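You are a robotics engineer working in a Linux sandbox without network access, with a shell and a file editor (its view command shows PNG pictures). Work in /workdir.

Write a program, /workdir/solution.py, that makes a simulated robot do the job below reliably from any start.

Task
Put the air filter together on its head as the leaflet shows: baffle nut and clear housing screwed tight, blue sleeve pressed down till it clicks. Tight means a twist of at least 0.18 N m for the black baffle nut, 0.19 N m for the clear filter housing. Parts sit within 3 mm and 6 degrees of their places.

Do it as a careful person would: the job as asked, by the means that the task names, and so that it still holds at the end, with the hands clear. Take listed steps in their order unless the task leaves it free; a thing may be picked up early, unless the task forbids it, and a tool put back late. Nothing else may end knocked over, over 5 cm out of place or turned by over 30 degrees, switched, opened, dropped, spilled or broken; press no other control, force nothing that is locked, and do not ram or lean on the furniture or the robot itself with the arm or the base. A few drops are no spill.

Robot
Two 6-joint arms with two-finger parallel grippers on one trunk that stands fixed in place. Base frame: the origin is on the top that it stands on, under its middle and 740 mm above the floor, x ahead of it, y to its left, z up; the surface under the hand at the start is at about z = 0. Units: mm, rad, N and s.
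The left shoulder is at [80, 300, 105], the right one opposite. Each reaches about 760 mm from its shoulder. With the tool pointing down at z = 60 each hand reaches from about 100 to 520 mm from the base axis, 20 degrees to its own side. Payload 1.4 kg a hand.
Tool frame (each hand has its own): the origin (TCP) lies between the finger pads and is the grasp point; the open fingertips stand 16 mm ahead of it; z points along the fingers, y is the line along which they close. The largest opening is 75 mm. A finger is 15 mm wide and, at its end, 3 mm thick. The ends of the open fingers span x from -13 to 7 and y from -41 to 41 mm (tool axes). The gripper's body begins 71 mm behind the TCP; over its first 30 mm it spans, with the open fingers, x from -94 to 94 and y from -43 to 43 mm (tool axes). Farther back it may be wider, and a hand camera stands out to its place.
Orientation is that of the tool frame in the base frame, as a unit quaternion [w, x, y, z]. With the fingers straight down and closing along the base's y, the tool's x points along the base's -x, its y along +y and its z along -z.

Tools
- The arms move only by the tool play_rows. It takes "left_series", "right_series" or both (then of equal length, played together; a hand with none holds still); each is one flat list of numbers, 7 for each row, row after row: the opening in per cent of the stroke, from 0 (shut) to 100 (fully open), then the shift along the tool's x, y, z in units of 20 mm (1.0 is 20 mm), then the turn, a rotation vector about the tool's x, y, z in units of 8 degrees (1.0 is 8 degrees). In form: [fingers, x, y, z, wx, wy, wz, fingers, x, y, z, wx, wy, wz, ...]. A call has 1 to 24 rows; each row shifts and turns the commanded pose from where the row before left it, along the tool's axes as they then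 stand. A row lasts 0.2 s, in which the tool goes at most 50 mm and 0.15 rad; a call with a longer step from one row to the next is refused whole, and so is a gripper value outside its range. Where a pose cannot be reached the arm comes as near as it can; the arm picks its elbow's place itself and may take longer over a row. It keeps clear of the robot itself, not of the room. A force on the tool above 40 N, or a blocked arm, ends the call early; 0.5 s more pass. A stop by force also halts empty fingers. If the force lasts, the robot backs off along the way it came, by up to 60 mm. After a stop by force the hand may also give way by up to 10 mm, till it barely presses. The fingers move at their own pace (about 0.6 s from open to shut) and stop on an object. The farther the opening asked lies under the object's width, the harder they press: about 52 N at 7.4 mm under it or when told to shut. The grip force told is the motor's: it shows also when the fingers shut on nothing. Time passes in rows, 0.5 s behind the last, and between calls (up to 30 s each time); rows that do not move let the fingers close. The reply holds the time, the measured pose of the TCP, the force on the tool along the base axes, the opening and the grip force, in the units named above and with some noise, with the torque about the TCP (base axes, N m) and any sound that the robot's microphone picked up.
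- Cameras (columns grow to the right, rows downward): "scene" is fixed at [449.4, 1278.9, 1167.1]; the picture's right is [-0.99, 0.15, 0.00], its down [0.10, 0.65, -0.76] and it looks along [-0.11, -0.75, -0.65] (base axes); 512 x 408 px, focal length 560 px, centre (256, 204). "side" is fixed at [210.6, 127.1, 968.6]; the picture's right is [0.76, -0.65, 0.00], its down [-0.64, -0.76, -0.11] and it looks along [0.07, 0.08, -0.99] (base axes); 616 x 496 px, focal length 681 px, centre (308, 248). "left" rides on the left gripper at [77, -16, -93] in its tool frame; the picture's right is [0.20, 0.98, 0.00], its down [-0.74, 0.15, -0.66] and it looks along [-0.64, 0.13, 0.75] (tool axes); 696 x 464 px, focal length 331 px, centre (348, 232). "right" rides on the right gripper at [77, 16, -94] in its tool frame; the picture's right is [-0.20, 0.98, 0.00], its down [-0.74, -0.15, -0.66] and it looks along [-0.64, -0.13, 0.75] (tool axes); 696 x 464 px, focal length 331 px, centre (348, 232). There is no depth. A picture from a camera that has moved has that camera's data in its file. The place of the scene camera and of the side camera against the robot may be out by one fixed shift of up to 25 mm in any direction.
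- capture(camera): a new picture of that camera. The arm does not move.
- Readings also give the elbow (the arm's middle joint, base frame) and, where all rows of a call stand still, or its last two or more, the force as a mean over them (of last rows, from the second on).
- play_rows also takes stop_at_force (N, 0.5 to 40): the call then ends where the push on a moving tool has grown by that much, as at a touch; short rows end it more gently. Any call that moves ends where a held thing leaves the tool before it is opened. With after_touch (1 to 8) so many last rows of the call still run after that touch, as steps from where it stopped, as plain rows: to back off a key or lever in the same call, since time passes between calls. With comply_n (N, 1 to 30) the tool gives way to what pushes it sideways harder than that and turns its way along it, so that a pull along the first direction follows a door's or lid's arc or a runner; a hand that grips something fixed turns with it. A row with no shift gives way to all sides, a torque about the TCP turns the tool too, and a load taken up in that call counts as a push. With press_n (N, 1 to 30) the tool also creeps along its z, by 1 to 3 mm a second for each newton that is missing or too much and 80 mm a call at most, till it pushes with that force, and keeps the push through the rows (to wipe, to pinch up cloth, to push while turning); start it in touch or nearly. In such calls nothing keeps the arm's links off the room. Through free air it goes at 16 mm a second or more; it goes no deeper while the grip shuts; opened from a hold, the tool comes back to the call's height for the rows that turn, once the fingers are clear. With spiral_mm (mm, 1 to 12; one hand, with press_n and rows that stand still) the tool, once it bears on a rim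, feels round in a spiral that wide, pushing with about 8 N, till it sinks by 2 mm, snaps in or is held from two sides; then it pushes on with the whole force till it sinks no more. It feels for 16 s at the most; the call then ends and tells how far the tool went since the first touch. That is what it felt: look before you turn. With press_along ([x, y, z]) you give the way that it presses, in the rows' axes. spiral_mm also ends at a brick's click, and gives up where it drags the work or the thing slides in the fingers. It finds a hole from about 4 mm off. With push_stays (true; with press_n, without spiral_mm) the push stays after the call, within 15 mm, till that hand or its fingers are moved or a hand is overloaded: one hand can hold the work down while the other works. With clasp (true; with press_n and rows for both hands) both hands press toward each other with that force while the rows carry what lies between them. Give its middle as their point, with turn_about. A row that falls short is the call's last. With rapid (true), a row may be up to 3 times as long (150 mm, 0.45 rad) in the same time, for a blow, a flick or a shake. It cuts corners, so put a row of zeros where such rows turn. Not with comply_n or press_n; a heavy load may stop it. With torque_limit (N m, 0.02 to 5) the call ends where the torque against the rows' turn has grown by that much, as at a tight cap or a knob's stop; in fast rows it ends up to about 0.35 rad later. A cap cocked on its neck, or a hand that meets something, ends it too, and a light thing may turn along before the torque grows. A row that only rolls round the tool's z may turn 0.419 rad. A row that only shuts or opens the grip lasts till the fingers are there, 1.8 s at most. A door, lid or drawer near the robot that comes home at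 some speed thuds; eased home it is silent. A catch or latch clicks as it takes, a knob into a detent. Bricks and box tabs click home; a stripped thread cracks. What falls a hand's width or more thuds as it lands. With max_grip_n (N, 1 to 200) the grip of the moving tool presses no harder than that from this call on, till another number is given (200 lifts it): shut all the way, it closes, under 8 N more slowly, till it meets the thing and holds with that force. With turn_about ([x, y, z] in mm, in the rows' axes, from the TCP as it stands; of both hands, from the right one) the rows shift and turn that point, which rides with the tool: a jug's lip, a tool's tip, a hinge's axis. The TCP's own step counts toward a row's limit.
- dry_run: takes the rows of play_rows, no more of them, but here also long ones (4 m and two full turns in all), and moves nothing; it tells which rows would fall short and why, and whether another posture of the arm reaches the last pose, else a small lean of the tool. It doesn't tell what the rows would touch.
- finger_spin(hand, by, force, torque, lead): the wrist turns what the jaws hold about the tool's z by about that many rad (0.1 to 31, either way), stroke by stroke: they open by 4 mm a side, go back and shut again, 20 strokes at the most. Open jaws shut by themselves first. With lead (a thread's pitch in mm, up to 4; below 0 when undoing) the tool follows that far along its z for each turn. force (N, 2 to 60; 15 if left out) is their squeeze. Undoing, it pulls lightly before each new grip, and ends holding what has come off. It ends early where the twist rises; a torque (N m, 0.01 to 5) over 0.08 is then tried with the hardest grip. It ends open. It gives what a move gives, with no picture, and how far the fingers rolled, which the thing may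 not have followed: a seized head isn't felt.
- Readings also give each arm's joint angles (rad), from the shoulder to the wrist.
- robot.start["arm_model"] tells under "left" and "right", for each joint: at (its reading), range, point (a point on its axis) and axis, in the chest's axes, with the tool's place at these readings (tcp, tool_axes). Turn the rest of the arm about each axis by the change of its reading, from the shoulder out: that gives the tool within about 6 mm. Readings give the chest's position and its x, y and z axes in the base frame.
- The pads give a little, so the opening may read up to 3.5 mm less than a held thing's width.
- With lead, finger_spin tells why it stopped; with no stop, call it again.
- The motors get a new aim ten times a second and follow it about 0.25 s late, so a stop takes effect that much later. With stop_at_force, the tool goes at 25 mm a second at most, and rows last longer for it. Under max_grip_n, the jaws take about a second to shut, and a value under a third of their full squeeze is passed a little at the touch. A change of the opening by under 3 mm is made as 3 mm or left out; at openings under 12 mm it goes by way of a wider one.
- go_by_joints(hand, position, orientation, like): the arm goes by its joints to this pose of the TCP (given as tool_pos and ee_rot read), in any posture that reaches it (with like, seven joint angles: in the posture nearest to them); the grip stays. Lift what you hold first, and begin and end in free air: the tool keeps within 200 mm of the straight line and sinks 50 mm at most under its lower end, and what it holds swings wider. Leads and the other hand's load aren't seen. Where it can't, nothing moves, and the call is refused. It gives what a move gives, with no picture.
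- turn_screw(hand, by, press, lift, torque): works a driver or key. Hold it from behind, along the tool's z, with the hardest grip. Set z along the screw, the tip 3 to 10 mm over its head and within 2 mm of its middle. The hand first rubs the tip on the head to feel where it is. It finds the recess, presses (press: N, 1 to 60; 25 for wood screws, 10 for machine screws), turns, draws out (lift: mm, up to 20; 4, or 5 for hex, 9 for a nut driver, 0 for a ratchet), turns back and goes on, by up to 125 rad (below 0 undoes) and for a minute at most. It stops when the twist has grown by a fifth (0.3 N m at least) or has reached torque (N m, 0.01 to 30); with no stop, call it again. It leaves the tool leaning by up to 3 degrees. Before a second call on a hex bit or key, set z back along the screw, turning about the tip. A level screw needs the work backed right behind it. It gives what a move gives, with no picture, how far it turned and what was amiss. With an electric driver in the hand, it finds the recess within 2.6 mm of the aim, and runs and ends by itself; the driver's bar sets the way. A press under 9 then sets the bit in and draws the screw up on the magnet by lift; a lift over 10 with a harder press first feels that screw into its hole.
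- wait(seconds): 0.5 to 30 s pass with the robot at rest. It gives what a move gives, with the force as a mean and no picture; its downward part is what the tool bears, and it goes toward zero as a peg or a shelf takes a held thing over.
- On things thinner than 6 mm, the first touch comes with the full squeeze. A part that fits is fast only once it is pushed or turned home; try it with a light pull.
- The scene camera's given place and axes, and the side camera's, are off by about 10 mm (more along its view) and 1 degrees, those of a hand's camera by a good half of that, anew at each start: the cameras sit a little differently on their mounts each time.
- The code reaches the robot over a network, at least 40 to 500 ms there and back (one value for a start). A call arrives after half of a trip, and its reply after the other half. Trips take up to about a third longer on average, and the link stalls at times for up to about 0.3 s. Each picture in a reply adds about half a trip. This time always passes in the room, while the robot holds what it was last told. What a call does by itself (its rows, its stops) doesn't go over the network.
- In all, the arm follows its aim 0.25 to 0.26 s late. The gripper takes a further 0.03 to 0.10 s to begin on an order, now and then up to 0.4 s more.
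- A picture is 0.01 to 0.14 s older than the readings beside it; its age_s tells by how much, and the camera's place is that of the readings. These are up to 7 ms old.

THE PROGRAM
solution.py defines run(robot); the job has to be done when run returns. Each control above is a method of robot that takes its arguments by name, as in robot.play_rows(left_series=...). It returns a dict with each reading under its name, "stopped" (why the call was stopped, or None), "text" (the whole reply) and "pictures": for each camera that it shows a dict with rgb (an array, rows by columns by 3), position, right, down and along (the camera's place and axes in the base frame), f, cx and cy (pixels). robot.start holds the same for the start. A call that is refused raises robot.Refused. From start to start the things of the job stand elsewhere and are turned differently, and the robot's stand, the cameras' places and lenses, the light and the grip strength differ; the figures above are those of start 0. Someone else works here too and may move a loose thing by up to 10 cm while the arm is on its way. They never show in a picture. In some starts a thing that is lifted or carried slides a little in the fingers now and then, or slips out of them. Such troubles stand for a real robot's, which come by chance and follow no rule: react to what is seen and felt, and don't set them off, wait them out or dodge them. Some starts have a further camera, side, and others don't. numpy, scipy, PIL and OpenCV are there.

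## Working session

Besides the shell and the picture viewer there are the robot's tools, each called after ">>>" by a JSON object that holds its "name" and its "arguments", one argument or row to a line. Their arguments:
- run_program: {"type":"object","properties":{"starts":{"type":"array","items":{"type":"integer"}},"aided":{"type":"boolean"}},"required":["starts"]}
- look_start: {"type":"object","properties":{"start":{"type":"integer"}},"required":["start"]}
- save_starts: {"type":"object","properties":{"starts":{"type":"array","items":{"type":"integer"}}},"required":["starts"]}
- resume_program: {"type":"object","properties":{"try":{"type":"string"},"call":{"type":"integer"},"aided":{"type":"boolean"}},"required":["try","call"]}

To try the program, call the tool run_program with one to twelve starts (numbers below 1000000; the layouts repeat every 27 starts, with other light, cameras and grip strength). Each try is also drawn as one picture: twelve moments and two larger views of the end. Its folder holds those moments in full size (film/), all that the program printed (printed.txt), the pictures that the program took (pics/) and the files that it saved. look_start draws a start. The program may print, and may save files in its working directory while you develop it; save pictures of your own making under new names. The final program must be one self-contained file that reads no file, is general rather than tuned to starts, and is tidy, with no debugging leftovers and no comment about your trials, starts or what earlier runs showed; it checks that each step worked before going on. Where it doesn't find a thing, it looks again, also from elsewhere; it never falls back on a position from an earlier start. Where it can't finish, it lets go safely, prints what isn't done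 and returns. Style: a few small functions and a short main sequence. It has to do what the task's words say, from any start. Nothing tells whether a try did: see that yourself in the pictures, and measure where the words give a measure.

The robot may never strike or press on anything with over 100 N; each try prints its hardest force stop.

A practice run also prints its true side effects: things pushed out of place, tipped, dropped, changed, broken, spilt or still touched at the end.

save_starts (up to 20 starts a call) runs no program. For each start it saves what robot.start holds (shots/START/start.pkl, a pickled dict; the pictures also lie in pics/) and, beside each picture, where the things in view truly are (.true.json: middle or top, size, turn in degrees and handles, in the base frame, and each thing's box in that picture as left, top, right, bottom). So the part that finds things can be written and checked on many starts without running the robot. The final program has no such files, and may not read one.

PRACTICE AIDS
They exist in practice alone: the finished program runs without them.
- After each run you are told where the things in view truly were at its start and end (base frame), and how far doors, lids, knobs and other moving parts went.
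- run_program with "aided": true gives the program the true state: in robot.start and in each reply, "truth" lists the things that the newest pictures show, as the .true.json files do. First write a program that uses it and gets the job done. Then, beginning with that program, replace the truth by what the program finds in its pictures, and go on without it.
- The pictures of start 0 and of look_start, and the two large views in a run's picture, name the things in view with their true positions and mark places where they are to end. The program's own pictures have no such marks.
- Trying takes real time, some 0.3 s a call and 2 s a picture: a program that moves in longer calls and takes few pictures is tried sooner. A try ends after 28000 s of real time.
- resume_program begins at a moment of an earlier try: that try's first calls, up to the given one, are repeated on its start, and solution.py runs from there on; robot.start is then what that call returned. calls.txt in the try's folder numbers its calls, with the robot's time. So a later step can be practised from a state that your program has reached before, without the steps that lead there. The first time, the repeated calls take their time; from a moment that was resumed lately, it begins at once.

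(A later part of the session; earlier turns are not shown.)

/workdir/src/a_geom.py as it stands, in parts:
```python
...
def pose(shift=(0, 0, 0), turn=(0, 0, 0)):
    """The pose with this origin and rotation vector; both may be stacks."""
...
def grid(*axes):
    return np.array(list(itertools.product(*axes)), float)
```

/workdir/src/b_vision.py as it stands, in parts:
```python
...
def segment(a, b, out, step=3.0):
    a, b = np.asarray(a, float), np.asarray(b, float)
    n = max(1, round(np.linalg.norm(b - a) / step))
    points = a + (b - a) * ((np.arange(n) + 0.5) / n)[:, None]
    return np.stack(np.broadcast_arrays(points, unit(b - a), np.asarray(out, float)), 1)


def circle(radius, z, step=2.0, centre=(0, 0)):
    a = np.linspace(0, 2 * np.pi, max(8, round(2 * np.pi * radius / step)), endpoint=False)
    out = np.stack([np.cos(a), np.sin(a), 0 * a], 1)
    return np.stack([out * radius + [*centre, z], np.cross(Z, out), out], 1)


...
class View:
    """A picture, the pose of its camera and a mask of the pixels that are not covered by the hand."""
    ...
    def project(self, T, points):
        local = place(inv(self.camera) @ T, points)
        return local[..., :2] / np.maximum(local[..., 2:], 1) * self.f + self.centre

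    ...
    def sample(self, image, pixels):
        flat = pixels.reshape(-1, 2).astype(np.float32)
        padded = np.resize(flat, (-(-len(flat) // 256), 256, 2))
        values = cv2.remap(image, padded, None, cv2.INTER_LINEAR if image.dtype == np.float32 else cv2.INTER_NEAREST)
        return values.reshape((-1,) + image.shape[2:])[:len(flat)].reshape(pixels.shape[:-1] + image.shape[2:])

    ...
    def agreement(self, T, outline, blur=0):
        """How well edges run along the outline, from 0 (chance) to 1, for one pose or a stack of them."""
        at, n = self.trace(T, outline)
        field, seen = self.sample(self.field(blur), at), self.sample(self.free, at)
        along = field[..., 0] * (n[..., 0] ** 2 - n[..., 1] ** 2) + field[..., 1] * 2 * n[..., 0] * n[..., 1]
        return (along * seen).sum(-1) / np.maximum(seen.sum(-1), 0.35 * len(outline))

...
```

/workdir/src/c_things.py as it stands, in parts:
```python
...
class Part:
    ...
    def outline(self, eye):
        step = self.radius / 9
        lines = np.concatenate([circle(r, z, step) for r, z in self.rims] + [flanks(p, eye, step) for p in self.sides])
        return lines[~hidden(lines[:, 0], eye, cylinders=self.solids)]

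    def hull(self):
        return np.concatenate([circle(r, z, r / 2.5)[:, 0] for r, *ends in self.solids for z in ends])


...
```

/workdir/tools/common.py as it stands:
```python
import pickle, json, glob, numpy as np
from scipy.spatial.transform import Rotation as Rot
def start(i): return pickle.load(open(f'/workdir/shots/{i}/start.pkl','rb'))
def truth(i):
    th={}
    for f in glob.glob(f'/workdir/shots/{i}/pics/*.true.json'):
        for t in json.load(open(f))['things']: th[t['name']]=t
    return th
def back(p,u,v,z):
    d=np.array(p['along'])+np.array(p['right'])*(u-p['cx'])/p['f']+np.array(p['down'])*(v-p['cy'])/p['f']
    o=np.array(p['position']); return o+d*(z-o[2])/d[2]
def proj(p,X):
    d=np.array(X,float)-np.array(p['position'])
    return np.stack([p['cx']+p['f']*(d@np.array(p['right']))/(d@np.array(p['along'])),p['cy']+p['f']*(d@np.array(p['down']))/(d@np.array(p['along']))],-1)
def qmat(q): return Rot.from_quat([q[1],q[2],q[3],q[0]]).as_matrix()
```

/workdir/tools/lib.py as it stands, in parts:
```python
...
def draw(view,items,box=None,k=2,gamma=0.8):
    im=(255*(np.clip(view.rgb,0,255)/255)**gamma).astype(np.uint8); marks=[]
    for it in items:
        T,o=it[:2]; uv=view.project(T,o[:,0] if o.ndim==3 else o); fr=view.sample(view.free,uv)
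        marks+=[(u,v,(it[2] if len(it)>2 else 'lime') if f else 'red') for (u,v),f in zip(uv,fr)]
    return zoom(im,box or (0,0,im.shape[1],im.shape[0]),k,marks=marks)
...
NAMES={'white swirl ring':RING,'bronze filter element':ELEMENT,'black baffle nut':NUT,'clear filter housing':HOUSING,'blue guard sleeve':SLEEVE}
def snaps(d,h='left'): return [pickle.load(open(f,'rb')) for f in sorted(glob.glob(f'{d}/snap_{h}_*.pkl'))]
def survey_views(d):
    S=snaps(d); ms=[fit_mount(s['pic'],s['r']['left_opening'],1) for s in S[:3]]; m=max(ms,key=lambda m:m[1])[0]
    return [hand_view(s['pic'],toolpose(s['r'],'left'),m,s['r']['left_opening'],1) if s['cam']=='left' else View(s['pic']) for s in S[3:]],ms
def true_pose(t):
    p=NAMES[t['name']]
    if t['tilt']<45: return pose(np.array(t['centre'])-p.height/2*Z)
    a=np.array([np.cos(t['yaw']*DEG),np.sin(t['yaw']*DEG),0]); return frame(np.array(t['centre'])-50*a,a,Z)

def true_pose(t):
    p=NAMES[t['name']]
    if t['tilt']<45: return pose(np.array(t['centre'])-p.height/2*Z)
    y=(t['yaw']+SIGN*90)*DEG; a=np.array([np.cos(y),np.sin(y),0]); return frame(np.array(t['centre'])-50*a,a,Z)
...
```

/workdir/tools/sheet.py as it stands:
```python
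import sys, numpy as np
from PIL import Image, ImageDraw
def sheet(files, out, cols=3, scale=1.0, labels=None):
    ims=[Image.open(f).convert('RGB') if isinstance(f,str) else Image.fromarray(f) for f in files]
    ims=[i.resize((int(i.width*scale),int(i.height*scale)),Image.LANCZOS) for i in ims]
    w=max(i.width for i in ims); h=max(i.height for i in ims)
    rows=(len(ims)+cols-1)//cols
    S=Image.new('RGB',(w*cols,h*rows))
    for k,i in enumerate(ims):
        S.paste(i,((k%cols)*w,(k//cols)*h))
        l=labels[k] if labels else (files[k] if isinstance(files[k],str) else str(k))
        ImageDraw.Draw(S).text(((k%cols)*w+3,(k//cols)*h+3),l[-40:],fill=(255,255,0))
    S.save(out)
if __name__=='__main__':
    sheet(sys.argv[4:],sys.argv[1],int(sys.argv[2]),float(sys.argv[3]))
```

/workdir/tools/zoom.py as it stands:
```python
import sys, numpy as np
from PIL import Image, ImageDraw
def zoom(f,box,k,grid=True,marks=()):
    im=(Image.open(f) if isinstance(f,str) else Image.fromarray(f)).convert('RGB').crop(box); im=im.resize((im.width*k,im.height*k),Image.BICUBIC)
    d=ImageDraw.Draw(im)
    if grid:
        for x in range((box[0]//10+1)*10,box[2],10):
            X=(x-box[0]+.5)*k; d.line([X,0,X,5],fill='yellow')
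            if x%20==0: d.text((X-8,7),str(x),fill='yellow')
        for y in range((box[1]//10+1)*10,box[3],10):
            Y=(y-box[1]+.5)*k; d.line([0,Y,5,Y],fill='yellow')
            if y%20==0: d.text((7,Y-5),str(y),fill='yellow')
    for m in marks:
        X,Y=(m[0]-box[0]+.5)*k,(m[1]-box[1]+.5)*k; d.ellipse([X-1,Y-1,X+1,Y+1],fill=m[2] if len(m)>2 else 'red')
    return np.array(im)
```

View /workdir/view/a.png

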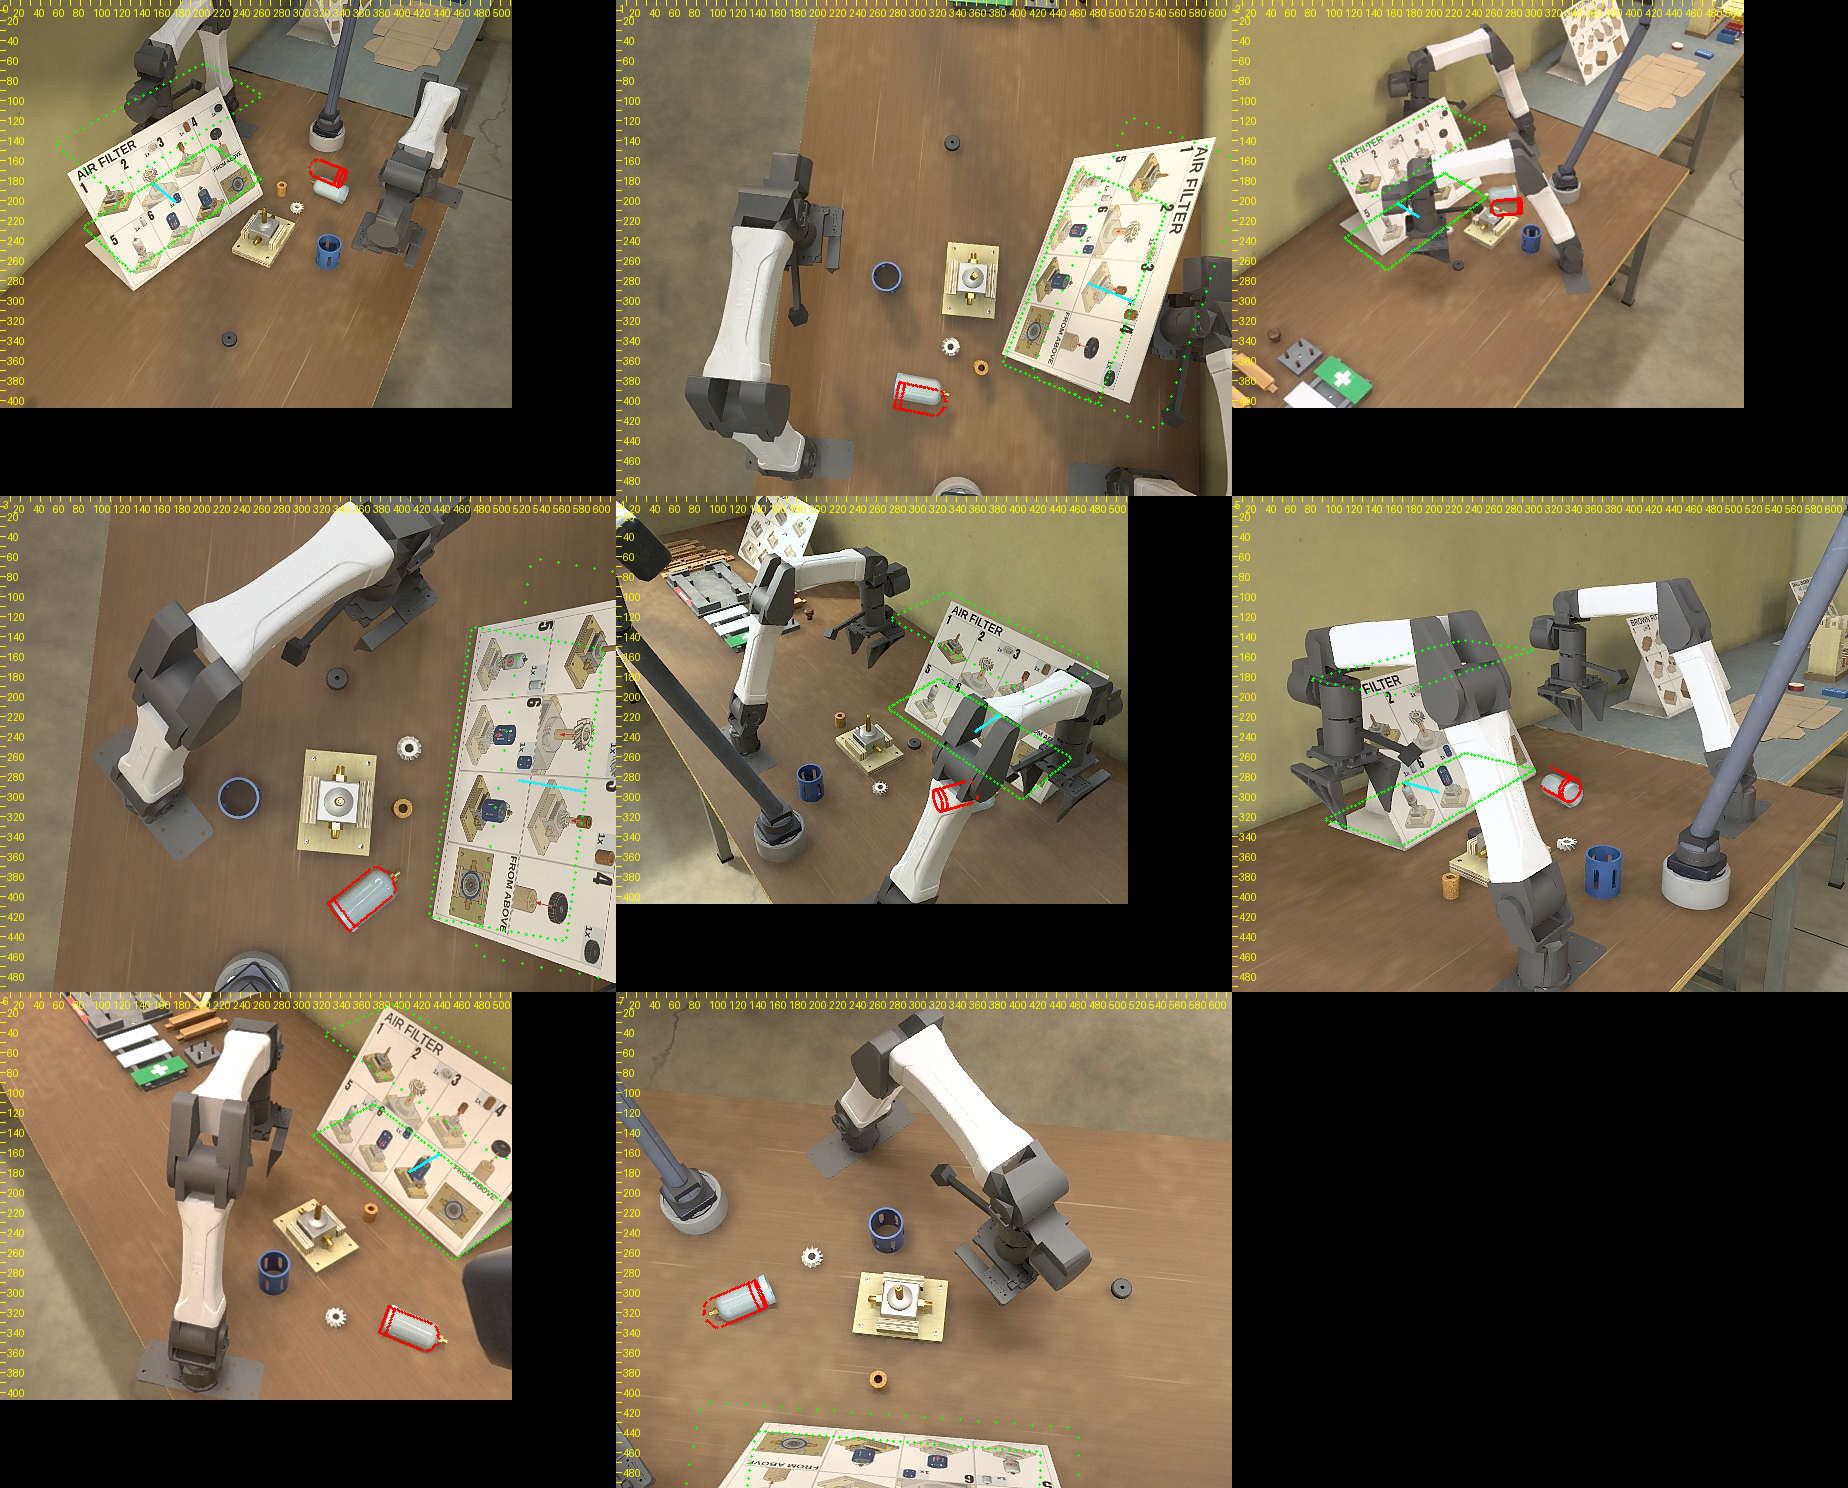

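```bash
cd /workdir; cat > /tmp/t.py <<'E'
exec(open('/workdir/tools/lib.py').read())
def tint(view):
    L=np.log(view.smooth+8); c=np.dstack([L.mean(2),L[...,0]-L[...,1],L[...,2]-L[...,1]])
    px=view.project(np.eye(4),grid(np.arange(60,620,10),np.arange(-150,450,10),[0])); ok=view.sample(view.free,px)>0
    ref=np.median(view.sample(c,px[ok]),0); return c-ref,ref
F=pickle.load(open('/tmp/fix.pkl','rb'))
stats={}; crops={}
for d in sorted(glob.glob('runs/00[78]_start*')):
    n=int(d.split('start')[1]); views,ms=survey_views(d); S=snaps(d)[3:]; tr=truth(n%27)
    views=[v for v,s in zip(views,S) if s['cam']=='left']
    for v,(cam,r,TF,q) in zip(views,F[n]):
        c,ref=tint(v)
        if q>0.65:
            pts=np.array([(x,y,12) for x in (-62,62) for y in range(-30,31,5)]+[(x,y,12) for y in (-48,48) for x in range(-50,51,10)])
            px=v.project(TF,pts); stats.setdefault('plate',[]).append(np.median(v.sample(c,px[v.sample(v.free,px)>0]),0))
        for name,p in NAMES.items():
            T=true_pose(tr[name]); px=v.project(T,p.hull())
            if v.sample(v.free,px).min()==0: continue
            P=pose(grid(np.arange(-45,46,2),np.arange(-45,46,2),[0]))@T; o=p.outline(v.eye(T))
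            T=P[np.argmax(v.agreement(P,o,1))]
            T,q2=v.fit(T,p.outline,[8,8,8,2*DEG,2*DEG,2*DEG],reaches=(3,2,2))
            px=v.project(T,p.hull())
            if v.sample(v.free,px).min()==0 or q2<0.5: continue
            m=np.zeros(v.free.shape,np.uint8); cv2.fillConvexPoly(m,cv2.convexHull(px.round().astype(np.int32)),1); m=cv2.erode(m,np.ones((5,5)))
            stats.setdefault(name,[]).append(np.median(c[m>0],0))
            u=px.mean(0).astype(int); im=np.pad(v.rgb,((50,50),(50,50),(0,0)))[u[1]+5:u[1]+95,u[0]+5:u[0]+95].astype(np.uint8)
            crops.setdefault(name,[]).append(im)
        L=tr['filter leaflet']; T=pose([*L['centre'][:2],0],L['yaw']*DEG*Z)
        g=grid(np.arange(-180,181,10),np.arange(0.1,0.9,0.05)); px=v.project(T,np.c_[g[:,0],-96.5+134*g[:,1],265*g[:,1]]); ok=v.sample(v.free,px)>0
        if ok.sum()>50: stats.setdefault('leaflet',[]).append(np.median(v.sample(c,px[ok]),0))
for k,s in stats.items(): s=np.array(s); print(k,len(s),'med',np.median(s,0),'p5',np.percentile(s,5,0),'p95',np.percentile(s,95,0))
sheet([im for k in crops for im in (crops[k]*3)[:20]],'view/a.png',20,1,['']*100)
E
python3 /tmp/t.py
```

```text
plate 24 med [ 0.65 -0.18  0.02] p5 [ 0.53 -0.2  -0.01] p95 [ 0.7  -0.16  0.07]
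white swirl ring 28 med [ 0.78 -0.24  0.28] p5 [ 0.61 -0.29  0.26] p95 [ 0.91 -0.21  0.36]
bronze filter element 42 med [ 0.13  0.07 -0.31] p5 [-0.38 -0.01 -0.43] p95 [ 0.36  0.15 -0.23]
black baffle nut 30 med [-0.11 -0.25  0.33] p5 [-0.33 -0.27  0.3 ] p95 [-0.02 -0.23  0.38]
blue guard sleeve 26 med [-0.45 -0.41  0.69] p5 [-0.7  -0.68  0.43] p95 [-0.1  -0.14  0.86]
leaflet 70 med [ 0.65 -0.19  0.23] p5 [ 0.4  -0.23  0.2 ] p95 [ 0.81 -0.17  0.32]
clear filter housing 37 med [ 0.64 -0.34  0.32] p5 [ 0.5  -0.37  0.28] p95 [ 0.83 -0.3   0.4 ]
```

View /workdir/view/a.png

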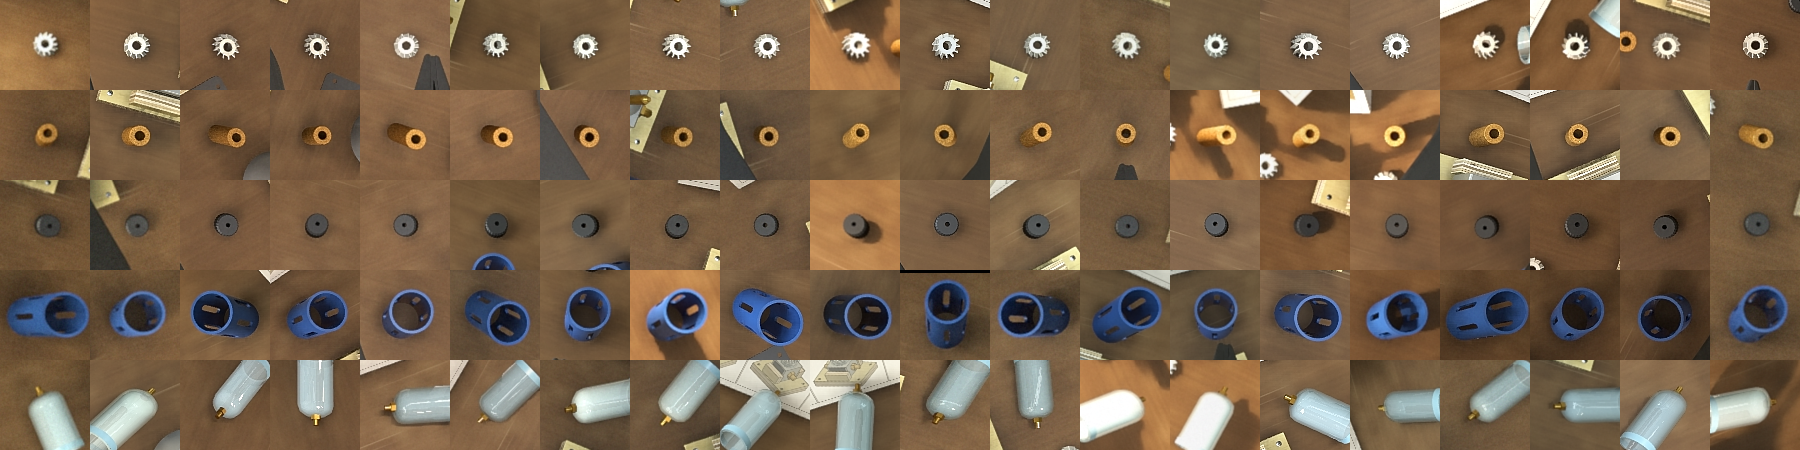

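```bash
cd /workdir; cat > /tmp/t.py <<'E'
exec(open('/workdir/tools/lib.py').read())
ims=[]
k=0
for n in range(40):
    s=start(n)
    for cam in ('scene',):
        v=View(s['pictures'][cam])
        px=v.project(np.eye(4),[[0,0,0],[0,0,450]])
        if v.sample(v.free,px).min()==0: continue
        t=truth(n); L=t['filter leaflet']; T=pose([*L['centre'][:2],0],L['yaw']*DEG*Z)
        c=np.array([(-210,-96.5,0),(210,-96.5,0),(210,37.5,265),(-210,37.5,265)])
        o=np.concatenate([segment(c[i-1],c[i],Z,10) for i in range(4)])
        I=np.eye(4)
        ims.append(draw(v,[(T,o),(I,circle(55,0,8),'cyan'),(I,circle(55,45,8),'cyan'),(I,segment((0,0,0),(0,0,500),X,20),'red'),(I,segment((0,0,100),(-200,0,700),X,20),'yellow')],k=1)); print(n,v.camera[:3,3])
sheet(ims[:9],'view/a.png',3,1)
E
python3 /tmp/t.py
```

```text
0 [ 449.4 1278.9 1167.1]
1 [-244.5 -702.   915.7]
2 [ 547.8 1168.5  881.1]
3 [-227.9 -410.8  644.9]
5 [-179.7 -101.3  835.8]
6 [ 479.8 1125.4 1424. ]
11 [-402.9  106.7  799.3]
12 [-344.8  -69.1 1120.9]
13 [-183.5 -151.   837.6]
14 [-144.1 -143.5  893.3]
15 [-270.7 -153.7  756.1]
16 [-390.    94.1  793.5]
17 [-375.3 -546.9  975.7]
18 [648.4 990.7 991.6]
20 [-135.1 -205.8  868.7]
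21 [-132.  -431.3  811.8]
22 [-340.6 -169.3  670.5]
23 [-741.9  142.3 1536.7]
28 [-68.3 376.8 788.6]
30 [-580.5 -262.   996.8]
31 [-666.7 -198.1  815.7]
32 [-311.8 -108.   722. ]
33 [-638.7 -154.7  907.8]
35 [ 676.9 1061.6  770.9]
36 [-662.2 -212.5  869.9]
38 [-366.2   88.4  835.1]
39 [-932.8 -340.6  995.5]
```

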